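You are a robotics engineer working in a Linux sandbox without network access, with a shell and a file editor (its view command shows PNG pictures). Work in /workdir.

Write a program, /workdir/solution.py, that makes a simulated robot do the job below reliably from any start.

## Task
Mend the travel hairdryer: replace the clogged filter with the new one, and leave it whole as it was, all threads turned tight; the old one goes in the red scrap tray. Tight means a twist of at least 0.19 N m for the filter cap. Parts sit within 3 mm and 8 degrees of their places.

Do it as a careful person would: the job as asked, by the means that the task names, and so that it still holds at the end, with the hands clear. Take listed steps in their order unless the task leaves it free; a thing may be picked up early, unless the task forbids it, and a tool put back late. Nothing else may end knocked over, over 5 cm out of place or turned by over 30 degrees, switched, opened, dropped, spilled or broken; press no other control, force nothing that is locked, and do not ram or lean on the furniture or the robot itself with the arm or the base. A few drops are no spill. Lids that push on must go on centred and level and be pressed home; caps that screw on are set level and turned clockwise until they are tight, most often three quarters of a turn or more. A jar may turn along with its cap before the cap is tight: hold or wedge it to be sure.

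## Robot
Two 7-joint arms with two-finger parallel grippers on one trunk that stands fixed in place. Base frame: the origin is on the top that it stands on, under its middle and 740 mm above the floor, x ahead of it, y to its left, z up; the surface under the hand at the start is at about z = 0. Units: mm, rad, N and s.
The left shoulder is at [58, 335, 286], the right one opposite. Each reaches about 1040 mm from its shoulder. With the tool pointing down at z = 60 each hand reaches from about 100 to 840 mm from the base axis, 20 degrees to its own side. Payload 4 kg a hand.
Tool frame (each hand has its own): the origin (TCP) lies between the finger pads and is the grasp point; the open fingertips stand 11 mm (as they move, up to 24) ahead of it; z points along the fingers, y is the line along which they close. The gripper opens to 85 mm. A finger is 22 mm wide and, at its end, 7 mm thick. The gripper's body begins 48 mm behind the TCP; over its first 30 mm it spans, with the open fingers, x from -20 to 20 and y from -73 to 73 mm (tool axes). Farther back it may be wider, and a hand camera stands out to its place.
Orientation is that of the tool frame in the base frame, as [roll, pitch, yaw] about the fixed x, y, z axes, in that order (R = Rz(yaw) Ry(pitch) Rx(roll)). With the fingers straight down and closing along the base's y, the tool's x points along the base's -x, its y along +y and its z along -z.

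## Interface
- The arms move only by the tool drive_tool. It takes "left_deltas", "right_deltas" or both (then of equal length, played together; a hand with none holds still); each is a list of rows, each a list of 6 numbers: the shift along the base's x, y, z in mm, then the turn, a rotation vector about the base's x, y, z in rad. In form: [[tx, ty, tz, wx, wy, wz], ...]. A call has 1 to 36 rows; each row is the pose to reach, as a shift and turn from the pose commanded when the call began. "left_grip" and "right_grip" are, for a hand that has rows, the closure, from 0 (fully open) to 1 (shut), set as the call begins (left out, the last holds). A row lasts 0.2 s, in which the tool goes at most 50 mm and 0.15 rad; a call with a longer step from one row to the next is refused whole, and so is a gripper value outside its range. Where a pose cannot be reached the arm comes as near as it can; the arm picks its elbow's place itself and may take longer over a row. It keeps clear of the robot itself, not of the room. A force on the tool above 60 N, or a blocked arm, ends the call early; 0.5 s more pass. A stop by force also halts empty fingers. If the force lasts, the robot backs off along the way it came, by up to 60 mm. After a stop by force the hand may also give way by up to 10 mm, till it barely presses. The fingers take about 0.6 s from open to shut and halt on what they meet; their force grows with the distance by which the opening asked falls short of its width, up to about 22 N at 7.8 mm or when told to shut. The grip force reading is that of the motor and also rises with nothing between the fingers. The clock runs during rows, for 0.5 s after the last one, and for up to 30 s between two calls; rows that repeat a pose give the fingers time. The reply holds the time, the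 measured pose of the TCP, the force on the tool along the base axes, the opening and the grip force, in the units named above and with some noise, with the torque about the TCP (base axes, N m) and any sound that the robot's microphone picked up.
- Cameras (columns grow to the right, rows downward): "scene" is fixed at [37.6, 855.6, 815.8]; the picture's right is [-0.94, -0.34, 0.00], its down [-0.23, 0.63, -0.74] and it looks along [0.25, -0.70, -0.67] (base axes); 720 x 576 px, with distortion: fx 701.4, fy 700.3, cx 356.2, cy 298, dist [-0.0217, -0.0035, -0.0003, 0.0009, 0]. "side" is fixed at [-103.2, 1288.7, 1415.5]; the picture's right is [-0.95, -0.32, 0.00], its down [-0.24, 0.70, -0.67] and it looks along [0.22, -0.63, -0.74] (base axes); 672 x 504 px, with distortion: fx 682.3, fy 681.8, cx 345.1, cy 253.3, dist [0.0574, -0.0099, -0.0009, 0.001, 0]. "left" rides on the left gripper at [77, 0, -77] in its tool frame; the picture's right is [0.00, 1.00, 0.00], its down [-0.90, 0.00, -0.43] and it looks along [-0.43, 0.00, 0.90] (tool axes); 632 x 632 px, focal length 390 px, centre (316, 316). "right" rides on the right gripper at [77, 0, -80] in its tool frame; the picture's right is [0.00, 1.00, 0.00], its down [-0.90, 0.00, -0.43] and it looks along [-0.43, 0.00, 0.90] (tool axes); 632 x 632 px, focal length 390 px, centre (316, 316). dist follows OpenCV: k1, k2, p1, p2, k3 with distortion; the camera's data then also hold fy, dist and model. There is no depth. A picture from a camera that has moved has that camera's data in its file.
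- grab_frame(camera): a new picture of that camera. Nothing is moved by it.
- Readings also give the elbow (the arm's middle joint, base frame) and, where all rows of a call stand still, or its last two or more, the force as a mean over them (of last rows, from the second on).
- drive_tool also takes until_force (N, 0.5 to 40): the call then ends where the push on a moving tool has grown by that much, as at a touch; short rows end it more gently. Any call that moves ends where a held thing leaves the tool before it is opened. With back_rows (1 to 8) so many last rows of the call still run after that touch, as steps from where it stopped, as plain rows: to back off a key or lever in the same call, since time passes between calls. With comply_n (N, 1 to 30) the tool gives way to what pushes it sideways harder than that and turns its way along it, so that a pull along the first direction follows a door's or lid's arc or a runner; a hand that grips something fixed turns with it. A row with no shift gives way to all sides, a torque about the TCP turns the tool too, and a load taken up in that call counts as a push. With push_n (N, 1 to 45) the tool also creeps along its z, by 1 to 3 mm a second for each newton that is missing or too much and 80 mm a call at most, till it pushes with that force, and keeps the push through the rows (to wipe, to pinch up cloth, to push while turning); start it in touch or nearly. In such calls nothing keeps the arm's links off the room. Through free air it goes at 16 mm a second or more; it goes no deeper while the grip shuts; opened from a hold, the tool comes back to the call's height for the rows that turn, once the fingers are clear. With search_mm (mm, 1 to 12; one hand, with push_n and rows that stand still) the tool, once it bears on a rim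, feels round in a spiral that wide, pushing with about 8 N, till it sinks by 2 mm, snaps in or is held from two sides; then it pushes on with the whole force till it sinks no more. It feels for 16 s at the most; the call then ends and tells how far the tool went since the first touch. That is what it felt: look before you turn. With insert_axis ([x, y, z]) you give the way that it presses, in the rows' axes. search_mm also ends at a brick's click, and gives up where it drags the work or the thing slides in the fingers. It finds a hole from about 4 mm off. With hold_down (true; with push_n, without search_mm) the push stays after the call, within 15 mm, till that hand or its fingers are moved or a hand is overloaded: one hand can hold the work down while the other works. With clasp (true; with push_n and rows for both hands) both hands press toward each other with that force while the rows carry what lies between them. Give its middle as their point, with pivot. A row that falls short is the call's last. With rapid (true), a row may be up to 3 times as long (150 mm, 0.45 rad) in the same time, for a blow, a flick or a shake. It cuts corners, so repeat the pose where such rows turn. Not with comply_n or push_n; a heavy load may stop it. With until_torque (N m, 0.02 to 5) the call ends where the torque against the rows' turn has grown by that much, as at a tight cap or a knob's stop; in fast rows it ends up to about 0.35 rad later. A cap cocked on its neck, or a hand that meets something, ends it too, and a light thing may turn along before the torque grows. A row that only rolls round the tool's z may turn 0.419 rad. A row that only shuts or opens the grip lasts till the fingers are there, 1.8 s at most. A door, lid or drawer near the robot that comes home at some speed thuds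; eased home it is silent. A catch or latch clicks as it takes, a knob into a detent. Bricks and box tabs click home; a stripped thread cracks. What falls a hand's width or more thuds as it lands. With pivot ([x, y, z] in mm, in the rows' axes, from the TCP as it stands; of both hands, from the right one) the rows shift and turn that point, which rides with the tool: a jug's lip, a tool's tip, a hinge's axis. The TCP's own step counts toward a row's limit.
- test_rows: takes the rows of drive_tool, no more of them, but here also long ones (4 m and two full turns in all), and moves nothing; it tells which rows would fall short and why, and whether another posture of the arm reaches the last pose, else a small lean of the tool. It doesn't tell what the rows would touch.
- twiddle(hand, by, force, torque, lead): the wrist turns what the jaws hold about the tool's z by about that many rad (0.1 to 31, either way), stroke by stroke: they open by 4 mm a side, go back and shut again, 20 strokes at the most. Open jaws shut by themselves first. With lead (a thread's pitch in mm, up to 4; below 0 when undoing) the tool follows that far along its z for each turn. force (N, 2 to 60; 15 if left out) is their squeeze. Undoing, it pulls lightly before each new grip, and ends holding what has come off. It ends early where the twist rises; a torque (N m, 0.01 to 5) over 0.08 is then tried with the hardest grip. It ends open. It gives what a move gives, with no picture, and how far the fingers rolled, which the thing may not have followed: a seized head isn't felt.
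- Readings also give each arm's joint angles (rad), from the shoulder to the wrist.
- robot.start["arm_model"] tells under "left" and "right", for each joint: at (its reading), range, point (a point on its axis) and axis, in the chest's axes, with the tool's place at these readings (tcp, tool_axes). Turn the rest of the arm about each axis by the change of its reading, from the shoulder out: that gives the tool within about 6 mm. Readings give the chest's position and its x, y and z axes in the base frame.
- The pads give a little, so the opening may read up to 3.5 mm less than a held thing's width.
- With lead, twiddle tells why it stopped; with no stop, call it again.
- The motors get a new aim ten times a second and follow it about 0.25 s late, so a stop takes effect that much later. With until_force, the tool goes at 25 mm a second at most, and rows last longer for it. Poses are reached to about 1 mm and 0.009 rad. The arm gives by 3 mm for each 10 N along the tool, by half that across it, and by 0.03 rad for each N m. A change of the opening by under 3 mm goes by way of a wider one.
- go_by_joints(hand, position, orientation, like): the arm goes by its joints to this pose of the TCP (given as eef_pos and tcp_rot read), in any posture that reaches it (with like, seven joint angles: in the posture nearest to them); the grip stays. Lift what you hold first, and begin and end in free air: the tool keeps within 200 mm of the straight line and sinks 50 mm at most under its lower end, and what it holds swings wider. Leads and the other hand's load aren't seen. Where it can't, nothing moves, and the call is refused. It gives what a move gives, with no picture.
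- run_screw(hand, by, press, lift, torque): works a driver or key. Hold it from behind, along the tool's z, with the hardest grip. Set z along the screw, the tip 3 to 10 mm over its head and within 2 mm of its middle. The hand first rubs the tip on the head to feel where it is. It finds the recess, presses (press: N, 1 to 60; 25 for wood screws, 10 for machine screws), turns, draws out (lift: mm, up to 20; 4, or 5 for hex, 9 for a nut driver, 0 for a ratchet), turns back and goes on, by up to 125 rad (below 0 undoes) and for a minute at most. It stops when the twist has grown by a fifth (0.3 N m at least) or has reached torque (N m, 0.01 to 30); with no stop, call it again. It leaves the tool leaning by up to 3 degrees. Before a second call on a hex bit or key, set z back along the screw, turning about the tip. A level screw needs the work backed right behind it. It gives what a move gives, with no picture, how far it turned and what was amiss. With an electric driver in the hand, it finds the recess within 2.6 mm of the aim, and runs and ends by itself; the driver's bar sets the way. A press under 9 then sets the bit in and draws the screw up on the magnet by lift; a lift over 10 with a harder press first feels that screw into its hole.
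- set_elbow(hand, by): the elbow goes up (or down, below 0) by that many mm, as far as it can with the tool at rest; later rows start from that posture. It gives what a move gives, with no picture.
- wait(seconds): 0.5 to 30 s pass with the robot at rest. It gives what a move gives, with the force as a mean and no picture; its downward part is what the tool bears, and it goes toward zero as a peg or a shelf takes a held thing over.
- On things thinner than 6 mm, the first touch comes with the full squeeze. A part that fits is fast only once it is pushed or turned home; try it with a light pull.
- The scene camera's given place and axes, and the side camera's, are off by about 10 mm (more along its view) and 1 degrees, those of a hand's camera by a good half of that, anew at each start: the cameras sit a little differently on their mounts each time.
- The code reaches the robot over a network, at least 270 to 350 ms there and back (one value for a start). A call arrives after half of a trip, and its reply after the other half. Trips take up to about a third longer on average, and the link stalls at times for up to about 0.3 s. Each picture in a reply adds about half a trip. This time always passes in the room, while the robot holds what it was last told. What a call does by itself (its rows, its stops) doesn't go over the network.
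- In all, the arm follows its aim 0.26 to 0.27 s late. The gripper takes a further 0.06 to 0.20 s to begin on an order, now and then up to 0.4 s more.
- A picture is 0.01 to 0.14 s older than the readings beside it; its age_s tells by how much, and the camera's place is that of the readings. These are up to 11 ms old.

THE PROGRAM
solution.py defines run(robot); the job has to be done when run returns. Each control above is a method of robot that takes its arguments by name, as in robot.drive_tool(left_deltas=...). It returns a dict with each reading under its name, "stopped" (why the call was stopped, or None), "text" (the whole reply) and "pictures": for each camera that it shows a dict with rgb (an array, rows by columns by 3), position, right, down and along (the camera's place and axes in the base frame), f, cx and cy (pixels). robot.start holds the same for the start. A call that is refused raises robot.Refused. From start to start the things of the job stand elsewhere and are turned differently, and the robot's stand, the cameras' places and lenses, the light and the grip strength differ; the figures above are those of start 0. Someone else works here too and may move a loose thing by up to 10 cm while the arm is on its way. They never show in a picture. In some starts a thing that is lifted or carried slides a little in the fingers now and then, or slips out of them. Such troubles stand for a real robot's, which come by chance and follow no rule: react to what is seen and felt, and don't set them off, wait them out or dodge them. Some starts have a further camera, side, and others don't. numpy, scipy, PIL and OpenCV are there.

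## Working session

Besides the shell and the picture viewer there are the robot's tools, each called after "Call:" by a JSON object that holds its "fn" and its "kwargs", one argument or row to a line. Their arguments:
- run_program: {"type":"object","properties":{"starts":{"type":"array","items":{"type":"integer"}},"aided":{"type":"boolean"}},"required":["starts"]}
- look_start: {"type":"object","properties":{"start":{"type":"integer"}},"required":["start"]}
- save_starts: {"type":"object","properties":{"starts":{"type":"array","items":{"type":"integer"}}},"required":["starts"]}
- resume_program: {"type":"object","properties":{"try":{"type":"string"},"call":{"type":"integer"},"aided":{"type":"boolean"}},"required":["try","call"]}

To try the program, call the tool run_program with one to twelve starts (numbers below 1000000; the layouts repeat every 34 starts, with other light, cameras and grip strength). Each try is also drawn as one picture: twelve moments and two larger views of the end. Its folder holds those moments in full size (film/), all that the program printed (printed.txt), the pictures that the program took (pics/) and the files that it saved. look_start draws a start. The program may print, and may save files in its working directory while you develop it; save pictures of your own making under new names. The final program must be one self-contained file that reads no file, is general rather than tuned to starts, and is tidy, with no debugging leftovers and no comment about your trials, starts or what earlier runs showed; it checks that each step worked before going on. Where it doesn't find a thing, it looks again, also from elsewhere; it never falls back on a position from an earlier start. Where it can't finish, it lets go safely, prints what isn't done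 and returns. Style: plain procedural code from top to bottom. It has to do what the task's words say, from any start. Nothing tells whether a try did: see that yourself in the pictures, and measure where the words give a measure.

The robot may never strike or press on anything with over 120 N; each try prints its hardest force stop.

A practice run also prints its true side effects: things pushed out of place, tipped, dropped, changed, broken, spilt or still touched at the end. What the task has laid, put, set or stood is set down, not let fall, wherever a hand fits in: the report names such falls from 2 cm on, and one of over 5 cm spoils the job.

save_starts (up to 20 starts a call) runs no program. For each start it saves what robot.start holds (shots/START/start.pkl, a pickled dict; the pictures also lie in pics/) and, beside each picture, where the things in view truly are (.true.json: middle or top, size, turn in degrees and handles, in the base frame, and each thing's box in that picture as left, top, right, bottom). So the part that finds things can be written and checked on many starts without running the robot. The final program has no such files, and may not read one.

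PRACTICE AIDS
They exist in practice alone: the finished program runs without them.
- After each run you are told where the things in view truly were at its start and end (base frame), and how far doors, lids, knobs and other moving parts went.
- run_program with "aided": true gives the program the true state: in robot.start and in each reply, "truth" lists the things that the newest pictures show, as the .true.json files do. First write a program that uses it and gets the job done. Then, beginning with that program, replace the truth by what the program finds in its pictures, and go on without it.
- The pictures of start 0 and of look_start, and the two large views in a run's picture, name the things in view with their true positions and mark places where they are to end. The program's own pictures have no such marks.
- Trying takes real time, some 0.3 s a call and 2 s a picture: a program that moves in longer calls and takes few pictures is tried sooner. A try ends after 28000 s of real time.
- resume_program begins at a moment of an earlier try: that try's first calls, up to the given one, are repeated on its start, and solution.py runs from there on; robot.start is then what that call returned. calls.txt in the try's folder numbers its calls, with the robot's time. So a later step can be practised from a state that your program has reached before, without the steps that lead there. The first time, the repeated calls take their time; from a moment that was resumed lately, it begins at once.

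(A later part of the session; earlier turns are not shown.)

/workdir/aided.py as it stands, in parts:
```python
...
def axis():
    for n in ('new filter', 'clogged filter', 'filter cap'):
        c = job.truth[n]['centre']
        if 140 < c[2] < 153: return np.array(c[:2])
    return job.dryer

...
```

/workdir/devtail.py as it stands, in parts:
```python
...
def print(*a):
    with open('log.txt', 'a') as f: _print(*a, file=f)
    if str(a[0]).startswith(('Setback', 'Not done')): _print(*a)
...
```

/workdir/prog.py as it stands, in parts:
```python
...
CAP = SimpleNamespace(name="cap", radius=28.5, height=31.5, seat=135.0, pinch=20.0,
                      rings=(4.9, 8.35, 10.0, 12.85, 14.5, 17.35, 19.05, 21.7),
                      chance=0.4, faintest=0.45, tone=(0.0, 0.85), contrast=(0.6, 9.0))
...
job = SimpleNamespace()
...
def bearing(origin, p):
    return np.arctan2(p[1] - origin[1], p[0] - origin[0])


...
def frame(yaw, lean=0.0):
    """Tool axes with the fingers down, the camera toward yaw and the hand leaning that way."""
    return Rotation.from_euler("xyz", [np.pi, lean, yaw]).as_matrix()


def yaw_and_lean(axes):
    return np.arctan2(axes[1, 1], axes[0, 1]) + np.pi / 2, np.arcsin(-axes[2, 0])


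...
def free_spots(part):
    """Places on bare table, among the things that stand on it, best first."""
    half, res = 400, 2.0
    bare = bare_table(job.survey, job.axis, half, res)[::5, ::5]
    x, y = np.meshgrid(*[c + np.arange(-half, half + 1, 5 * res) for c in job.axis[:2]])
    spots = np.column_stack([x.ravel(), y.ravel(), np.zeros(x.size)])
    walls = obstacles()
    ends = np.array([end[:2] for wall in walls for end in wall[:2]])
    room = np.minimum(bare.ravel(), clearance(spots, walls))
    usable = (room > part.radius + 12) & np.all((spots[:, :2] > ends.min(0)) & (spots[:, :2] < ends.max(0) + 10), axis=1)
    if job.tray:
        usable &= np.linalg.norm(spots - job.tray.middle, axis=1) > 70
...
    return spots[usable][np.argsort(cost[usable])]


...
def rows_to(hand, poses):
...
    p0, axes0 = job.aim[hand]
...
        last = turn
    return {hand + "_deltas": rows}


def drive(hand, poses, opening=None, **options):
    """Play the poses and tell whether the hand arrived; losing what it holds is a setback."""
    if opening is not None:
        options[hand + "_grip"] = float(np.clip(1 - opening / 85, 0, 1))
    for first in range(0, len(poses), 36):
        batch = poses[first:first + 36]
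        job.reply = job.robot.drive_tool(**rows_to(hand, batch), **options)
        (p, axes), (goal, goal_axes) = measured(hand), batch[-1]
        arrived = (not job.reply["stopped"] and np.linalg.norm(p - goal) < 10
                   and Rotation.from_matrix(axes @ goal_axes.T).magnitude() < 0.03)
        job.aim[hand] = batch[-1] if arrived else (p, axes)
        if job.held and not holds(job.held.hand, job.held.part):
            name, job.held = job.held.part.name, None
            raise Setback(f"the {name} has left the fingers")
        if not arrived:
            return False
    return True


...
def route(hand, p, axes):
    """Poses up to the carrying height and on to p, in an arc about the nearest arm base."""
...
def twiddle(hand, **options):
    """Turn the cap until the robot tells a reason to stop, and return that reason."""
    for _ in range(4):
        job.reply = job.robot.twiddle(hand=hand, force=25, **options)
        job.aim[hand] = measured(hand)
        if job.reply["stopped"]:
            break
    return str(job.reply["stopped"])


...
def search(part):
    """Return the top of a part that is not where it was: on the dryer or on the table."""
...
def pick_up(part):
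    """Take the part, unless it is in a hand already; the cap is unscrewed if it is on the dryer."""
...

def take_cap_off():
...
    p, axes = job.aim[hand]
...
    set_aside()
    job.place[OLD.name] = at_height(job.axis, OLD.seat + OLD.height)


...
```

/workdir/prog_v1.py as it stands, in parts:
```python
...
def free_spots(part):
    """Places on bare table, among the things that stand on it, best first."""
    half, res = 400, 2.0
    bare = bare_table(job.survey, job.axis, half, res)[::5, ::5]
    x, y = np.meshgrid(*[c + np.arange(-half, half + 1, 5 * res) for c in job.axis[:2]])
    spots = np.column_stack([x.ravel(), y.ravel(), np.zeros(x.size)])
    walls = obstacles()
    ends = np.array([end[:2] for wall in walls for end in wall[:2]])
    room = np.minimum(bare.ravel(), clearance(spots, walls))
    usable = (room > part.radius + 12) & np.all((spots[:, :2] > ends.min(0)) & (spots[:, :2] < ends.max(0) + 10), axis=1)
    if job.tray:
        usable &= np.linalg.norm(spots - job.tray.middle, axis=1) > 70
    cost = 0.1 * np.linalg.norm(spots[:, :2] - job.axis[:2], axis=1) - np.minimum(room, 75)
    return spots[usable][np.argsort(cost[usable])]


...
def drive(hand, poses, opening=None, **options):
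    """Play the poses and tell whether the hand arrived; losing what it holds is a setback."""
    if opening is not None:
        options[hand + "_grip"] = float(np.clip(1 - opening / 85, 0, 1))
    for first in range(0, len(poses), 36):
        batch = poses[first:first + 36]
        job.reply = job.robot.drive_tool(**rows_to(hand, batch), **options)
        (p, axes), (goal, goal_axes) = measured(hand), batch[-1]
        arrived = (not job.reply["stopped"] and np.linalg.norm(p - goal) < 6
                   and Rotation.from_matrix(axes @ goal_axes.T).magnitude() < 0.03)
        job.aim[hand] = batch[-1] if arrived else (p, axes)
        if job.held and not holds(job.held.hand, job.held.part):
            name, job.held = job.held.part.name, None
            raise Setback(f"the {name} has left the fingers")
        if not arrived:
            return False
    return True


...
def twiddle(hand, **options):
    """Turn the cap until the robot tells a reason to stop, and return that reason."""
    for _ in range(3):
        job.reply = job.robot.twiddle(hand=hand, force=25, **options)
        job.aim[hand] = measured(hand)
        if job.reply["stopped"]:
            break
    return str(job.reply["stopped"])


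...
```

Call:
{"fn": "resume_program", "kwargs": {
  "try": "014_start27",
  "call": 124
}}

```text
start 27: the program ran to its end; ended at 344 s after 5 calls; force stops 0; side effects: none; picture: runs/015_start27/film.png
truly, at the start (base frame, mm): new filter middle [350.0, 178.0, 11.0], turned -22.0 degrees; filter cap middle [253.0, 303.0, 151.0], turned 0.0 degrees; clogged filter middle [253.0, 303.0, 149.0], turned 0.0 degrees; scrap tray top [240.0, 153.0, 4.0], turned -99.0 degrees; long pin row middle [315.0, -17.0, 14.0], turned -94.0 degrees; long pin row middle [315.0, -62.0, 14.0], turned -90.0 degrees; travel dryer middle [318.0, 303.0, 77.0], turned 0.0 degrees; dryer leaflet middle [601.0, 184.0, 133.0], turned -89.0 degrees; long pin row middle [232.0, -37.0, 14.0], turned -94.0 degrees; short pin row middle [315.0, -107.0, 14.0], turned -86.0 degrees; red scrap tray middle [240.0, 153.0, 13.0], turned -99.0 degrees; long pin row middle [315.0, -152.0, 14.0], turned -94.0 degrees; short pin row middle [315.0, -197.0, 14.0], turned -90.0 degrees; brush body middle [232.0, -197.0, 7.0], turned -90.0 degrees; long pin row middle [315.0, -242.0, 14.0], turned -86.0 degrees
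truly, at the end (base frame, mm): new filter middle [255.0, 303.0, 149.0], turned 7.0 degrees; filter cap middle [254.0, 303.0, 151.0], turned -157.0 degrees; clogged filter middle [240.0, 154.0, 15.0], turned -77.0 degrees; scrap tray top [240.0, 153.0, 4.0], turned -99.0 degrees; travel dryer middle [319.0, 303.0, 77.0], turned 0.0 degrees; red scrap tray middle [240.0, 153.0, 13.0], turned -99.0 degrees; dryer leaflet middle [601.0, 184.0, 133.0], turned -89.0 degrees; long pin row middle [315.0, -17.0, 14.0], turned -94.0 degrees; long pin row middle [232.0, -37.0, 14.0], turned -94.0 degrees; long pin row middle [315.0, -62.0, 14.0], turned -90.0 degrees
start 267.2 [253.4, 304.4, 172.1] [3.142, 0.004, 1.282] [0.2, -1.0, 0.7] [-0.02, -0.02, 0.0] 56.6 stopped in row 6 (right hand): the force on the tool changed by as much as was asked; the commanded pose now lies on the row's line, as far along as the tool got ["right joints allow a turn about the tool's z of: [3.316, -3.316]"]
search 285.3 [254.4, 302.6, 166.8] [-3.133, -0.012, 1.271] [-1.6, 1.8, 8.6] [0.04, 0.04, 0.05] 56.6 None ["right joints allow a turn about the tool's z of: [3.316, -3.316]", 'the right tool went since the first touch: [1.7, -1.8, -0.1]']
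rest 286.8 [254.4, 302.6, 166.8] [-3.135, -0.012, 1.271] [-1.4, 2.1, 7.5] [0.0, -0.01, 0.08] 56.6 None ["right joints allow a turn about the tool's z of: [3.316, -3.316]"]
tw 340.9 [254.2, 303.2, 164.3] [-3.136, 0.012, 1.194] [0.5, 0.7, 0.2] [0.0, -0.01, -0.02] 71.3 the twist at the wrist rose to the torque asked for ['fingers rolled: 9.46', 'strokes: 6']
```

Call:
{"fn": "resume_program", "kwargs": {
  "try": "013_start8",
  "call": 121
}}

```text
start 8: the program ran to its end; ended at 390 s after 6 calls; force stops 0; side effects: none; picture: runs/016_start8/film.png
truly, at the start (base frame, mm): new filter middle [333.0, 185.0, 11.0], turned -98.0 degrees; filter cap middle [203.0, 303.0, 151.0], turned 0.0 degrees; clogged filter middle [203.0, 303.0, 149.0], turned 0.0 degrees; scrap tray top [210.0, 138.0, 4.0], turned -104.0 degrees; long pin row middle [265.0, -17.0, 14.0], turned -94.0 degrees; long pin row middle [265.0, -62.0, 14.0], turned -90.0 degrees; dryer leaflet middle [575.0, 174.0, 133.0], turned -88.0 degrees; short pin row middle [265.0, -107.0, 14.0], turned -86.0 degrees; red scrap tray middle [210.0, 138.0, 13.0], turned -104.0 degrees; long pin row middle [182.0, -37.0, 14.0], turned -94.0 degrees; travel dryer middle [268.0, 303.0, 77.0], turned 0.0 degrees; long pin row middle [265.0, -152.0, 14.0], turned -94.0 degrees; short pin row middle [265.0, -197.0, 14.0], turned -90.0 degrees; brush body middle [182.0, -197.0, 7.0], turned -90.0 degrees; long pin row middle [265.0, -242.0, 14.0], turned -86.0 degrees; hairbrush leaflet middle [581.0, -267.0, 133.0], turned -90.0 degrees
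truly, at the end (base frame, mm): new filter middle [204.0, 303.0, 149.0], turned 107.0 degrees; filter cap middle [204.0, 303.0, 151.0], turned 62.0 degrees; clogged filter middle [213.0, 138.0, 15.0], turned 120.0 degrees; scrap tray top [210.0, 138.0, 4.0], turned -104.0 degrees; travel dryer middle [269.0, 303.0, 77.0], turned 0.0 degrees; red scrap tray middle [210.0, 138.0, 13.0], turned -104.0 degrees; long pin row middle [265.0, -17.0, 14.0], turned -94.0 degrees; long pin row middle [182.0, -37.0, 14.0], turned -94.0 degrees; dryer leaflet middle [575.0, 174.0, 133.0], turned -88.0 degrees; long pin row middle [265.0, -62.0, 14.0], turned -90.0 degrees
start 280.8 [204.0, 303.4, 171.8] [3.134, -0.002, 0.742] [0.3, -0.5, 0.6] [0.0, 0.03, 0.03] 56.0 stopped in row 10 (right hand): the force on the tool changed by as much as was asked; the commanded pose now lies on the row's line, as far along as the tool got ["right joints allow a turn about the tool's z of: [2.618, -1.745]"]
search 298.3 [206.9, 304.2, 171.9] [-3.14, -0.003, 0.768] [-2.1, 1.5, 8.0] [0.02, 0.2, -0.01] 56.0 None ["right joints allow a turn about the tool's z of: [2.618, -1.745]", 'the right tool went since the first touch: [3.2, 0.8, 0.0]']
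rest 299.8 [207.0, 304.2, 171.8] [-3.14, -0.003, 0.768] [-1.9, 1.3, 7.7] [0.07, 0.2, -0.07] 56.0 None ["right joints allow a turn about the tool's z of: [2.618, -1.745]"]
tw 364.2 [202.7, 303.5, 171.4] [-3.138, -0.003, -1.513] [-0.2, 0.1, 0.0] [-0.02, -0.01, 0.03] 70.5 None ['fingers rolled: 14.835', 'strokes: 6']
tw 386.4 [202.9, 305.0, 172.5] [-3.135, 0.01, 1.543] [0.6, -0.2, -0.2] [-0.02, -0.01, 0.01] 70.8 the twist at the wrist rose to the torque asked for ['fingers rolled: 0.035', 'strokes: 2']
```

```bash
cd /workdir && python3 - <<'EOF'
s=open('prog.py').read()
def rep(a,b,n=1):
    global s
    assert s.count(a)==n,(a,s.count(a))
    s=s.replace(a,b)
rep('''    p0, axes0 = job.aim[hand]
    rows = [np.r_[p - p0, Rotation.from_matrix(axes @ axes0.T).as_rotvec()].tolist() for p, axes in poses]
    return {hand + "_deltas": rows}
''','''    """The poses as rows from the hand's present aim; turns of over half a circle stay continuous."""
    p0, axes0 = job.aim[hand]
    rows, last = [], np.zeros(3)
    for p, axes in poses:
        turn = Rotation.from_matrix(axes @ axes0.T).as_rotvec()
        if np.linalg.norm(turn - last) > np.pi:
            turn *= 1 - 2 * np.pi / np.linalg.norm(turn)
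        rows.append(np.r_[p - p0, turn].tolist())
        last = turn
    return {hand + "_deltas": rows}
''')
rep("np.linalg.norm(p - goal) < 6","np.linalg.norm(p - goal) < 10")
rep('''    cost = 0.1 * np.linalg.norm(spots[:, :2] - job.axis[:2], axis=1) - np.minimum(room, 75)
''','''    from_dryer = np.linalg.norm((spots - job.axis)[:, :2], axis=1)
    from_arms = np.min([np.linalg.norm((spots - s)[:, :2], axis=1) for s in job.shoulder.values()], axis=0)
    cost = 0.1 * from_dryer - 0.25 * np.minimum(from_arms, 240) - np.minimum(room, 75)
''')
rep('''def take_cap_off():
    pick_up(CAP)
''','''def take_cap_off():
    hand = pick_up(CAP)
    p, axes = job.aim[hand]
    drive(hand, route(hand, p, frame(bearing(job.shoulder[hand], p), yaw_and_lean(axes)[1])))
''')
rep('''    for _ in range(3):
        job.reply = job.robot.twiddle''','''    for _ in range(4):
        job.reply = job.robot.twiddle''')
open('prog.py','w').write(s)
EOF
cat prog.py devtail.py > solution.py && python3 -c "import solution" && tail -3 solution.py | cut -c1-120
```

```text
    p = _calibrate(); print("    calib", p.tolist() and np.round(p,1).tolist(), {h: np.r_[m[:3], np.degrees(m[3:])] for 
def run(robot):
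    _run(_Logged(robot)); print('yaw', getattr(job, 'yaw', None), 'handle', getattr(job, 'handle', None), 'tray', job.tr
```

Call:
{"fn": "run_program", "kwargs": {
  "starts": [28,29,30,31,32,33,27,21,41,43,49,57]
}}

```text
start 28: the program ran to its end; ended at 430 s after 183 calls; force stops 0; side effects: none; picture: runs/017_start28/film.png
truly, at the start (base frame, mm): new filter middle [351.0, 190.0, 11.0], turned 134.0 degrees; filter cap middle [203.0, 303.0, 151.0], turned 0.0 degrees; clogged filter middle [203.0, 303.0, 149.0], turned 0.0 degrees; scrap tray top [203.0, 124.0, 4.0], turned 52.0 degrees; travel dryer middle [268.0, 303.0, 77.0], turned 0.0 degrees; dryer leaflet middle [555.0, 181.0, 133.0], turned -90.0 degrees; long pin row middle [265.0, -17.0, 14.0], turned -94.0 degrees; long pin row middle [265.0, -62.0, 14.0], turned -90.0 degrees; red scrap tray middle [203.0, 124.0, 13.0], turned 52.0 degrees; short pin row middle [265.0, -107.0, 14.0], turned -86.0 degrees; long pin row middle [182.0, -37.0, 14.0], turned -94.0 degrees; long pin row middle [265.0, -152.0, 14.0], turned -94.0 degrees
truly, at the end (base frame, mm): new filter middle [204.0, 304.0, 149.0], turned -169.0 degrees; filter cap middle [204.0, 304.0, 151.0], turned -132.0 degrees; clogged filter middle [203.0, 125.0, 15.0], turned 76.0 degrees; scrap tray top [203.0, 124.0, 4.0], turned 52.0 degrees; travel dryer middle [269.0, 303.0, 77.0], turned 0.0 degrees; red scrap tray middle [203.0, 124.0, 13.0], turned 52.0 degrees; dryer leaflet middle [555.0, 181.0, 133.0], turned -90.0 degrees; long pin row middle [265.0, -17.0, 14.0], turned -94.0 degrees; long pin row middle [182.0, -37.0, 14.0], turned -94.0 degrees
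Setback: the new filter is not where it was
Setback: the new filter has to be taken again from straight above

start 29: the program ran to its end; ended at 349 s after 151 calls; force stops 0; side effects: none; picture: runs/017_start29/film.png
truly, at the start (base frame, mm): new filter middle [373.0, 196.0, 11.0], turned 161.0 degrees; filter cap middle [203.0, 303.0, 151.0], turned 0.0 degrees; clogged filter middle [203.0, 303.0, 149.0], turned 0.0 degrees; scrap tray top [183.0, 104.0, 4.0], turned 171.0 degrees; long pin row middle [265.0, -17.0, 14.0], turned -94.0 degrees; long pin row middle [265.0, -62.0, 14.0], turned -90.0 degrees; dryer leaflet middle [576.0, 188.0, 133.0], turned -89.0 degrees; short pin row middle [265.0, -107.0, 14.0], turned -86.0 degrees; long pin row middle [182.0, -37.0, 14.0], turned -94.0 degrees; red scrap tray middle [183.0, 104.0, 13.0], turned 171.0 degrees; long pin row middle [265.0, -152.0, 14.0], turned -94.0 degrees; travel dryer middle [268.0, 303.0, 77.0], turned 0.0 degrees; short pin row middle [265.0, -197.0, 14.0], turned -90.0 degrees; brush body middle [182.0, -197.0, 7.0], turned -90.0 degrees; long pin row middle [265.0, -242.0, 14.0], turned -86.0 degrees; hairbrush leaflet middle [581.0, -267.0, 133.0], turned -90.0 degrees
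truly, at the end (base frame, mm): new filter middle [204.0, 305.0, 149.0], turned 143.0 degrees; filter cap middle [203.0, 304.0, 151.0], turned -134.0 degrees; clogged filter middle [183.0, 107.0, 15.0], turned 32.0 degrees; scrap tray top [183.0, 104.0, 4.0], turned 171.0 degrees; travel dryer middle [268.0, 302.0, 77.0], turned -2.0 degrees; red scrap tray middle [183.0, 104.0, 13.0], turned 171.0 degrees; long pin row middle [265.0, -17.0, 14.0], turned -94.0 degrees; dryer leaflet middle [576.0, 188.0, 133.0], turned -89.0 degrees; long pin row middle [182.0, -37.0, 14.0], turned -94.0 degrees

start 30: the program ran to its end; ended at 315 s after 112 calls; force stops 0; side effects: none; picture: runs/017_start30/film.png
truly, at the start (base frame, mm): new filter middle [96.0, 631.0, 11.0], turned -45.0 degrees; filter cap middle [153.0, 553.0, 151.0], turned 0.0 degrees; clogged filter middle [153.0, 553.0, 149.0], turned 0.0 degrees; scrap tray top [237.0, 428.0, 4.0], turned -104.0 degrees; hairbrush leaflet middle [531.0, -17.0, 133.0], turned -90.0 degrees; travel dryer middle [218.0, 553.0, 77.0], turned 0.0 degrees; short pin row middle [215.0, 53.0, 14.0], turned -90.0 degrees; long pin row middle [215.0, 8.0, 14.0], turned -86.0 degrees; long pin row middle [215.0, 98.0, 14.0], turned -94.0 degrees; short pin row middle [215.0, 143.0, 14.0], turned -86.0 degrees; long pin row middle [215.0, 188.0, 14.0], turned -90.0 degrees; brush grip middle [213.0, -85.0, 9.0], turned -85.0 degrees; long pin row middle [215.0, 233.0, 14.0], turned -94.0 degrees; brush body middle [132.0, 53.0, 7.0], turned -90.0 degrees; long pin row middle [132.0, 213.0, 14.0], turned -94.0 degrees; peg block middle [207.0, -192.0, 10.0], turned -90.0 degrees
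truly, at the end (base frame, mm): new filter middle [153.0, 554.0, 149.0], turned -75.0 degrees; filter cap middle [153.0, 554.0, 151.0], turned -1.0 degrees; clogged filter middle [243.0, 424.0, 15.0], turned -84.0 degrees; scrap tray top [237.0, 428.0, 4.0], turned -104.0 degrees; travel dryer middle [218.0, 553.0, 77.0], turned -1.0 degrees; red scrap tray middle [237.0, 428.0, 13.0], turned -104.0 degrees; dryer leaflet middle [449.0, 424.0, 133.0], turned -91.0 degrees; peg block middle [207.0, -192.0, 10.0], turned -90.0 degrees; long pin row middle [215.0, 233.0, 14.0], turned -94.0 degrees; long pin row middle [132.0, 213.0, 14.0], turned -94.0 degrees

start 31: the program ran to its end; ended at 377 s after 118 calls; force stops 0; side effects: none; picture: runs/017_start31/film.png
truly, at the start (base frame, mm): new filter middle [308.0, 142.0, 11.0], turned 123.0 degrees; filter cap middle [203.0, 303.0, 151.0], turned 0.0 degrees; clogged filter middle [203.0, 303.0, 149.0], turned 0.0 degrees; scrap tray top [198.0, 172.0, 4.0], turned -103.0 degrees; long pin row middle [265.0, -17.0, 14.0], turned -94.0 degrees; dryer leaflet middle [581.0, 183.0, 133.0], turned -90.0 degrees; long pin row middle [265.0, -62.0, 14.0], turned -90.0 degrees; travel dryer middle [268.0, 303.0, 77.0], turned 0.0 degrees; short pin row middle [265.0, -107.0, 14.0], turned -86.0 degrees; long pin row middle [182.0, -37.0, 14.0], turned -94.0 degrees; long pin row middle [265.0, -152.0, 14.0], turned -94.0 degrees; red scrap tray middle [198.0, 172.0, 13.0], turned -103.0 degrees; short pin row middle [265.0, -197.0, 14.0], turned -90.0 degrees; brush body middle [182.0, -197.0, 7.0], turned -90.0 degrees
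truly, at the end (base frame, mm): new filter middle [202.0, 303.0, 149.0], turned 47.0 degrees; filter cap middle [202.0, 303.0, 151.0], turned -129.0 degrees; clogged filter middle [194.0, 171.0, 15.0], turned 123.0 degrees; scrap tray top [198.0, 172.0, 4.0], turned -103.0 degrees; travel dryer middle [267.0, 304.0, 77.0], turned 0.0 degrees; red scrap tray middle [198.0, 172.0, 13.0], turned -103.0 degrees; long pin row middle [265.0, -17.0, 14.0], turned -94.0 degrees; dryer leaflet middle [581.0, 183.0, 133.0], turned -90.0 degrees; long pin row middle [182.0, -37.0, 14.0], turned -94.0 degrees

start 32: the program ran to its end; ended at 305 s after 112 calls; force stops 0; side effects: none; picture: runs/017_start32/film.png
truly, at the start (base frame, mm): new filter middle [385.0, 156.0, 11.0], turned 175.0 degrees; filter cap middle [203.0, 303.0, 151.0], turned 0.0 degrees; clogged filter middle [203.0, 303.0, 149.0], turned 0.0 degrees; scrap tray top [163.0, 158.0, 4.0], turned -78.0 degrees; dryer leaflet middle [577.0, 187.0, 133.0], turned -90.0 degrees; long pin row middle [265.0, -17.0, 14.0], turned -94.0 degrees; travel dryer middle [268.0, 303.0, 77.0], turned 0.0 degrees; long pin row middle [265.0, -62.0, 14.0], turned -90.0 degrees; short pin row middle [265.0, -107.0, 14.0], turned -86.0 degrees; hairbrush leaflet middle [581.0, -267.0, 133.0], turned -90.0 degrees
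truly, at the end (base frame, mm): new filter middle [205.0, 304.0, 149.0], turned 116.0 degrees; filter cap middle [204.0, 303.0, 151.0], turned -132.0 degrees; clogged filter middle [164.0, 158.0, 15.0], turned -8.0 degrees; scrap tray top [163.0, 158.0, 4.0], turned -78.0 degrees; travel dryer middle [269.0, 303.0, 77.0], turned 0.0 degrees; red scrap tray middle [163.0, 158.0, 13.0], turned -78.0 degrees; long pin row middle [265.0, -17.0, 14.0], turned -94.0 degrees; dryer leaflet middle [577.0, 187.0, 133.0], turned -90.0 degrees; long pin row middle [182.0, -37.0, 14.0], turned -94.0 degrees

start 33: the program ran to its end; ended at 318 s after 115 calls; force stops 0; side effects: none; picture: runs/017_start33/film.png
truly, at the start (base frame, mm): new filter middle [295.0, 201.0, 11.0], turned -176.0 degrees; filter cap middle [203.0, 303.0, 151.0], turned 0.0 degrees; clogged filter middle [203.0, 303.0, 149.0], turned 0.0 degrees; scrap tray top [158.0, 112.0, 4.0], turned 22.0 degrees; long pin row middle [265.0, -17.0, 14.0], turned -94.0 degrees; dryer leaflet middle [541.0, 187.0, 133.0], turned -94.0 degrees; long pin row middle [265.0, -62.0, 14.0], turned -90.0 degrees; short pin row middle [265.0, -107.0, 14.0], turned -86.0 degrees; long pin row middle [182.0, -37.0, 14.0], turned -94.0 degrees; long pin row middle [265.0, -152.0, 14.0], turned -94.0 degrees; travel dryer middle [268.0, 303.0, 77.0], turned 0.0 degrees; red scrap tray middle [158.0, 112.0, 13.0], turned 22.0 degrees; short pin row middle [265.0, -197.0, 14.0], turned -90.0 degrees; brush body middle [182.0, -197.0, 7.0], turned -90.0 degrees; long pin row middle [265.0, -242.0, 14.0], turned -86.0 degrees; hairbrush leaflet middle [581.0, -267.0, 133.0], turned -90.0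 degrees
truly, at the end (base frame, mm): new filter middle [205.0, 303.0, 149.0], turned -81.0 degrees; filter cap middle [204.0, 303.0, 151.0], turned 5.0 degrees; clogged filter middle [158.0, 111.0, 15.0], turned 66.0 degrees; scrap tray top [158.0, 112.0, 4.0], turned 22.0 degrees; travel dryer middle [269.0, 303.0, 77.0], turned 0.0 degrees; red scrap tray middle [158.0, 112.0, 13.0], turned 22.0 degrees; dryer leaflet middle [541.0, 187.0, 133.0], turned -94.0 degrees; long pin row middle [265.0, -17.0, 14.0], turned -94.0 degrees; long pin row middle [182.0, -37.0, 14.0], turned -94.0 degrees

start 27: the program ran to its end; ended at 330 s after 111 calls; force stops 0; side effects: none; picture: runs/017_start27/film.png
truly, at the start (base frame, mm): new filter middle [350.0, 178.0, 11.0], turned -22.0 degrees; filter cap middle [253.0, 303.0, 151.0], turned 0.0 degrees; clogged filter middle [253.0, 303.0, 149.0], turned 0.0 degrees; scrap tray top [240.0, 153.0, 4.0], turned -99.0 degrees; long pin row middle [315.0, -17.0, 14.0], turned -94.0 degrees; long pin row middle [315.0, -62.0, 14.0], turned -90.0 degrees; travel dryer middle [318.0, 303.0, 77.0], turned 0.0 degrees; dryer leaflet middle [601.0, 184.0, 133.0], turned -89.0 degrees; long pin row middle [232.0, -37.0, 14.0], turned -94.0 degrees; short pin row middle [315.0, -107.0, 14.0], turned -86.0 degrees; red scrap tray middle [240.0, 153.0, 13.0], turned -99.0 degrees; long pin row middle [315.0, -152.0, 14.0], turned -94.0 degrees; short pin row middle [315.0, -197.0, 14.0], turned -90.0 degrees; brush body middle [232.0, -197.0, 7.0], turned -90.0 degrees; long pin row middle [315.0, -242.0, 14.0], turned -86.0 degrees
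truly, at the end (base frame, mm): new filter middle [253.0, 303.0, 149.0], turned 6.0 degrees; filter cap middle [252.0, 303.0, 151.0], turned -169.0 degrees; clogged filter middle [241.0, 151.0, 15.0], turned -78.0 degrees; scrap tray top [240.0, 153.0, 4.0], turned -99.0 degrees; travel dryer middle [318.0, 304.0, 77.0], turned 1.0 degrees; red scrap tray middle [240.0, 153.0, 13.0], turned -99.0 degrees; dryer leaflet middle [601.0, 184.0, 133.0], turned -89.0 degrees; long pin row middle [315.0, -17.0, 14.0], turned -94.0 degrees; long pin row middle [232.0, -37.0, 14.0], turned -94.0 degrees

start 21: the program ran to its end; ended at 328 s after 118 calls; force stops 0; side effects: none; picture: runs/017_start21/film.png
truly, at the start (base frame, mm): new filter middle [337.0, 218.0, 11.0], turned -110.0 degrees; filter cap middle [203.0, 303.0, 151.0], turned 0.0 degrees; clogged filter middle [203.0, 303.0, 149.0], turned 0.0 degrees; scrap tray top [175.0, 127.0, 4.0], turned -57.0 degrees; dryer leaflet middle [573.0, 177.0, 133.0], turned -93.0 degrees; long pin row middle [265.0, -17.0, 14.0], turned -94.0 degrees; long pin row middle [265.0, -62.0, 14.0], turned -90.0 degrees; travel dryer middle [268.0, 303.0, 77.0], turned 0.0 degrees; short pin row middle [265.0, -107.0, 14.0], turned -86.0 degrees; long pin row middle [182.0, -37.0, 14.0], turned -94.0 degrees; red scrap tray middle [175.0, 127.0, 13.0], turned -57.0 degrees; long pin row middle [265.0, -152.0, 14.0], turned -94.0 degrees; short pin row middle [265.0, -197.0, 14.0], turned -90.0 degrees; brush body middle [182.0, -197.0, 7.0], turned -90.0 degrees; hairbrush leaflet middle [581.0, -267.0, 133.0], turned -90.0 degrees
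truly, at the end (base frame, mm): new filter middle [203.0, 303.0, 149.0], turned -12.0 degrees; filter cap middle [204.0, 303.0, 151.0], turned -132.0 degrees; clogged filter middle [175.0, 127.0, 15.0], turned -11.0 degrees; scrap tray top [175.0, 127.0, 4.0], turned -57.0 degrees; travel dryer middle [269.0, 303.0, 77.0], turned 1.0 degrees; red scrap tray middle [175.0, 127.0, 13.0], turned -57.0 degrees; long pin row middle [265.0, -17.0, 14.0], turned -94.0 degrees; dryer leaflet middle [573.0, 177.0, 133.0], turned -93.0 degrees; long pin row middle [182.0, -37.0, 14.0], turned -94.0 degrees

start 41: the program ran to its end; ended at 326 s after 114 calls; force stops 0; side effects: none; picture: runs/017_start41/film.png
truly, at the start (base frame, mm): new filter middle [334.0, 229.0, 11.0], turned -91.0 degrees; filter cap middle [203.0, 303.0, 151.0], turned 0.0 degrees; clogged filter middle [203.0, 303.0, 149.0], turned 0.0 degrees; scrap tray top [178.0, 127.0, 4.0], turned -79.0 degrees; travel dryer middle [268.0, 303.0, 77.0], turned 0.0 degrees; dryer leaflet middle [582.0, 189.0, 133.0], turned -90.0 degrees; long pin row middle [265.0, -17.0, 14.0], turned -94.0 degrees; long pin row middle [265.0, -62.0, 14.0], turned -90.0 degrees; short pin row middle [265.0, -107.0, 14.0], turned -86.0 degrees; long pin row middle [182.0, -37.0, 14.0], turned -94.0 degrees; red scrap tray middle [178.0, 127.0, 13.0], turned -79.0 degrees; long pin row middle [265.0, -152.0, 14.0], turned -94.0 degrees
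truly, at the end (base frame, mm): new filter middle [202.0, 303.0, 149.0], turned 26.0 degrees; filter cap middle [202.0, 303.0, 151.0], turned -126.0 degrees; clogged filter middle [179.0, 126.0, 15.0], turned -18.0 degrees; scrap tray top [178.0, 127.0, 4.0], turned -79.0 degrees; travel dryer middle [267.0, 303.0, 77.0], turned 0.0 degrees; red scrap tray middle [178.0, 127.0, 13.0], turned -79.0 degrees; long pin row middle [265.0, -17.0, 14.0], turned -94.0 degrees; dryer leaflet middle [582.0, 189.0, 133.0], turned -90.0 degrees; long pin row middle [182.0, -37.0, 14.0], turned -94.0 degrees

start 43: the program ran to its end; ended at 416 s after 158 calls; force stops 0; side effects: none; picture: runs/017_start43/film.png
truly, at the start (base frame, mm): new filter middle [301.0, 376.0, 11.0], turned -95.0 degrees; filter cap middle [203.0, 303.0, 151.0], turned 0.0 degrees; clogged filter middle [203.0, 303.0, 149.0], turned 0.0 degrees; dryer leaflet middle [569.0, 181.0, 133.0], turned -87.0 degrees; travel dryer middle [268.0, 303.0, 77.0], turned 0.0 degrees; long pin row middle [265.0, -17.0, 14.0], turned -94.0 degrees; hairbrush leaflet middle [581.0, -267.0, 133.0], turned -90.0 degrees; long pin row middle [265.0, -62.0, 14.0], turned -90.0 degrees; short pin row middle [265.0, -107.0, 14.0], turned -86.0 degrees; long pin row middle [265.0, -152.0, 14.0], turned -94.0 degrees
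truly, at the end (base frame, mm): new filter middle [203.0, 304.0, 149.0], turned 97.0 degrees; filter cap middle [204.0, 304.0, 151.0], turned 36.0 degrees; clogged filter middle [230.0, 184.0, 15.0], turned -9.0 degrees; scrap tray top [230.0, 184.0, 4.0], turned 113.0 degrees; travel dryer middle [269.0, 303.0, 77.0], turned -1.0 degrees; red scrap tray middle [230.0, 184.0, 13.0], turned 113.0 degrees; long pin row middle [265.0, -17.0, 14.0], turned -94.0 degrees; dryer leaflet middle [569.0, 181.0, 133.0], turned -87.0 degrees; long pin row middle [182.0, -37.0, 14.0], turned -94.0 degrees
Setback: the new filter has to be taken again from straight above

start 49: the program ran to its end; ended at 375 s after 149 calls; force stops 0; side effects: none; picture: runs/017_start49/film.png
truly, at the start (base frame, mm): new filter middle [275.0, 433.0, 11.0], turned -16.0 degrees; filter cap middle [153.0, 553.0, 151.0], turned 0.0 degrees; clogged filter middle [153.0, 553.0, 149.0], turned 0.0 degrees; scrap tray top [31.0, 498.0, 4.0], turned 79.0 degrees; hairbrush leaflet middle [531.0, -17.0, 133.0], turned -90.0 degrees; travel dryer middle [218.0, 553.0, 77.0], turned 0.0 degrees; long pin row middle [215.0, 98.0, 14.0], turned -94.0 degrees; short pin row middle [215.0, 53.0, 14.0], turned -90.0 degrees; short pin row middle [215.0, 143.0, 14.0], turned -86.0 degrees; long pin row middle [215.0, 188.0, 14.0], turned -90.0 degrees; long pin row middle [215.0, 233.0, 14.0], turned -94.0 degrees; red scrap tray middle [31.0, 498.0, 13.0], turned 79.0 degrees; dryer leaflet middle [494.0, 439.0, 133.0], turned -89.0 degrees
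truly, at the end (base frame, mm): new filter middle [153.0, 554.0, 149.0], turned 25.0 degrees; filter cap middle [153.0, 554.0, 151.0], turned -11.0 degrees; clogged filter middle [27.0, 498.0, 15.0], turned -86.0 degrees; scrap tray top [31.0, 498.0, 4.0], turned 79.0 degrees; travel dryer middle [219.0, 553.0, 77.0], turned 0.0 degrees; red scrap tray middle [31.0, 498.0, 13.0], turned 79.0 degrees; dryer leaflet middle [494.0, 439.0, 133.0], turned -89.0 degrees; peg block middle [207.0, -192.0, 10.0], turned -90.0 degrees; long pin row middle [215.0, 233.0, 14.0], turned -94.0 degrees; long pin row middle [132.0, 213.0, 14.0], turned -94.0 degrees
Setback: the new filter has to be taken again from straight above
Setback: the cap is not where it was

start 57: the program ran to its end; ended at 365 s after 137 calls; force stops 0; side effects: none; picture: runs/017_start57/film.png
truly, at the start (base frame, mm): new filter middle [202.0, 625.0, 11.0], turned -72.0 degrees; filter cap middle [153.0, 553.0, 151.0], turned 0.0 degrees; clogged filter middle [153.0, 553.0, 149.0], turned 0.0 degrees; scrap tray top [181.0, 353.0, 4.0], turned 91.0 degrees; travel dryer middle [218.0, 553.0, 77.0], turned 0.0 degrees; hairbrush leaflet middle [531.0, -17.0, 133.0], turned -90.0 degrees; short pin row middle [215.0, 53.0, 14.0], turned -90.0 degrees; long pin row middle [215.0, 98.0, 14.0], turned -94.0 degrees; long pin row middle [215.0, 8.0, 14.0], turned -86.0 degrees; short pin row middle [215.0, 143.0, 14.0], turned -86.0 degrees; long pin row middle [215.0, 188.0, 14.0], turned -90.0 degrees
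truly, at the end (base frame, mm): new filter middle [155.0, 553.0, 149.0], turned -102.0 degrees; filter cap middle [154.0, 553.0, 151.0], turned -142.0 degrees; clogged filter middle [185.0, 353.0, 15.0], turned -60.0 degrees; scrap tray top [181.0, 353.0, 4.0], turned 91.0 degrees; travel dryer middle [219.0, 553.0, 77.0], turned 0.0 degrees; red scrap tray middle [181.0, 353.0, 13.0], turned 91.0 degrees; dryer leaflet middle [486.0, 423.0, 133.0], turned -92.0 degrees; peg block middle [207.0, -192.0, 10.0], turned -90.0 degrees; long pin row middle [215.0, 233.0, 14.0], turned -94.0 degrees; long pin row middle [132.0, 213.0, 14.0], turned -94.0 degrees
Setback: the new filter has to be taken again from straight above
```

```bash
cd /workdir && cat > st.py <<'EOF'
import sys,re,glob,numpy as np
def vec(s): return np.array([float(x) for x in s.replace(',',' ').split()])
for d in sys.argv[1:]:
    L=open(d+'/log.txt').read().split('\n')
    ins=sum('touch<lower_on_neck<fit' in l for l in L)
    tw=[re.search(r'rolled: ([-\d.]+)',l).group(1)[:5] for l in L if 'twidd' in l and 'rolled' in l]
    slides=[];p=None;low=[]
    for i,l in enumerate(L):
        m=re.search(r' p\[([^\]]*)\]',l)
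        if m: p=vec(m.group(1))
        m=re.match(r'    ([a-z ]+): level\[([^\]]*)\] top\[([^\]]*)\] score ([\d.-]+) tilt ([\d.]+)',l)
        if m:
            top=vec(m.group(3)); sc=float(m.group(4))
            if 'look' in L[i-1] and ('bring_over_neck<' in L[i-1] or 'look<fit_new' in L[i-1]) and 'confirm' not in L[i-1]:
                slides.append(round(top[2]-p[2]-(5 if m.group(1)=='cap' else -7.5),1))
            if sc<(0.7 if m.group(1)=='cap' else 1.1): low.append((m.group(1)[:3],sc))
    fin=[l for l in L if l.startswith('    cap')][-1]
    m=re.search(r'top\[([^\]]*)\].*tilt ([\d.]+)',fin)
    snd=[re.search(r"[^'\[]*(sound|heard)[^'\]]*",l).group(0) for l in L if re.search('sound|heard',l)]
    print(d[5:],'ins',ins,'tw',tw,'slide',[float(s) for s in slides if abs(s)>1.8],'low',low,'fin',vec(m.group(1))[2],m.group(2),'tests',sum(' test ' in l for l in L),'oor',sum('out of reach' in l and 'set_e' not in l for l in L),'unw',sum('go_by' in l for l in L),snd or '')
EOF
python3 st.py runs/013_* runs/014_* runs/017_*
```

```text
013_start1 ins 1 tw ['-10.8', '11.03'] slide [] low [('cap', 0.09)] fin 166.5 0.6 tests 2 oor 0 unw 0 
013_start10 ins 1 tw ['-10.8', '11.99'] slide [] low [] fin 166.3 0.0 tests 0 oor 0 unw 0 
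013_start12 ins 1 tw ['-10.4', '11.81'] slide [] low [] fin 167.2 0.4 tests 6 oor 0 unw 0 
013_start13 ins 1 tw ['-10.6', '11.03'] slide [-2.5, -3.7] low [] fin 166.6 0.1 tests 2 oor 0 unw 0 
013_start14 ins 1 tw ['-10.8', '11.69'] slide [-2.1, -2.8] low [] fin 166.5 0.2 tests 0 oor 0 unw 0 
013_start15 ins 3 tw ['-12.2', '14.08'] slide [] low [] fin 166.6 0.0 tests 2 oor 0 unw 0 
013_start2 ins 1 tw ['-12.4', '12.49'] slide [-2.9, -2.2] low [] fin 166.5 0.7 tests 4 oor 0 unw 0 
013_start5 ins 0 tw ['-12.2'] slide [] low [] fin 166.4 0.0 tests 6 oor 0 unw 0 
013_start6 ins 1 tw ['-12.2', '12.06'] slide [] low [] fin 166.9 0.3 tests 1 oor 0 unw 0 
013_start7 ins 1 tw ['-10.4', '9.215'] slide [] low [] fin 166.4 0.2 tests 5 oor 0 unw 0 
013_start8 ins 1 tw ['-10.6', '14.83', '9.442'] slide [-4.5, -5.0, -2.5] low [('new', 0.14)] fin 166.4 0.2 tests 0 oor 0 unw 0 
013_start9 ins 1 tw ['-10.8', '15.01', '0.035'] slide [-6.1, -6.1] low [] fin 166.5 0.6 tests 0 oor 0 unw 0 
014_start16 ins 1 tw ['-10.8', '9.215'] slide [] low [] fin 166.3 0.2 tests 0 oor 0 unw 0 
014_start18 ins 1 tw ['-10.8', '9.215'] slide [] low [] fin 166.6 0.0 tests 0 oor 0 unw 0 
014_start19 ins 1 tw ['-12.2', '12.06'] slide [] low [] fin 166.8 0.0 tests 0 oor 0 unw 0 
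014_start20 ins 1 tw ['-12.4', '12.40'] slide [-3.2, -2.3] low [] fin 166.5 0.0 tests 8 oor 1 unw 1 
014_start21 ins 1 tw ['-10.8', '11.81'] slide [] low [('cap', 0.08), ('cap', 0.68), ('cap', 0.67)] fin 166.6 0.4 tests 9 oor 3 unw 0 
014_start22 ins 1 tw ['-10.6', '14.83', '0.035'] slide [-7.0, -13.1] low [] fin 166.5 0.4 tests 0 oor 0 unw 0 
014_start23 ins 1 tw ['-12.2', '12.16'] slide [] low [] fin 166.7 0.2 tests 2 oor 0 unw 0 
014_start24 ins 1 tw ['-10.8', '9.233'] slide [] low [] fin 167.0 0.2 tests 4 oor 0 unw 0 
014_start25 ins 1 tw ['-10.9', '11.01'] slide [] low [] fin 166.6 0.4 tests 0 oor 0 unw 0 
014_start26 ins 1 tw ['-12.2', '9.233'] slide [] low [] fin 166.4 0.4 tests 0 oor 0 unw 0 
014_start27 ins 1 tw ['-12.4', '15.53', '8.744'] slide [-2.3, -2.4] low [] fin 166.6 0.1 tests 6 oor 2 unw 1 
014_start5 ins 1 tw ['-12.2', '9.215'] slide [] low [] fin 166.5 0.2 tests 1 oor 0 unw 0 
017_start21 ins 1 tw ['-10.8', '11.81'] slide [] low [] fin 166.8 0.6 tests 0 oor 0 unw 0 
017_start27 ins 1 tw ['-12.4', '12.51'] slide [] low [] fin 166.5 0.5 tests 0 oor 0 unw 0 
017_start28 ins 5 tw ['-10.8', '11.81'] slide [] low [('new', 0.15)] fin 166.5 0.4 tests 0 oor 0 unw 0 
017_start29 ins 4 tw ['-10.8', '11.03'] slide [] low [] fin 166.8 0.0 tests 0 oor 0 unw 0 
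017_start30 ins 1 tw ['-12.2', '9.233'] slide [] low [] fin 166.9 0.4 tests 0 oor 0 unw 0 
017_start31 ins 1 tw ['-10.6', '14.83', '9.442'] slide [] low [] fin 166.9 0.3 tests 0 oor 0 unw 0 
017_start32 ins 1 tw ['-10.6', '11.03'] slide [-1.9, -2.5] low [] fin 166.7 0.1 tests 0 oor 0 unw 0 
017_start33 ins 1 tw ['-10.8', '9.39'] slide [] low [] fin 166.4 0.1 tests 0 oor 0 unw 0 
017_start41 ins 1 tw ['-10.8', '11.71'] slide [] low [] fin 166.8 0.3 tests 0 oor 0 unw 0 
017_start43 ins 1 tw ['-10.8', '15.01', '0.035'] slide [] low [] fin 166.7 0.4 tests 0 oor 0 unw 0 
017_start49 ins 1 tw ['-12.2', '9.233'] slide [] low [('cap', 0.05)] fin 166.7 0.4 tests 0 oor 0 unw 0 
017_start57 ins 1 tw ['-12.2', '12.14'] slide [-6.2, -6.4] low [] fin 166.7 0.2 tests 0 oor 0 unw 0 
```

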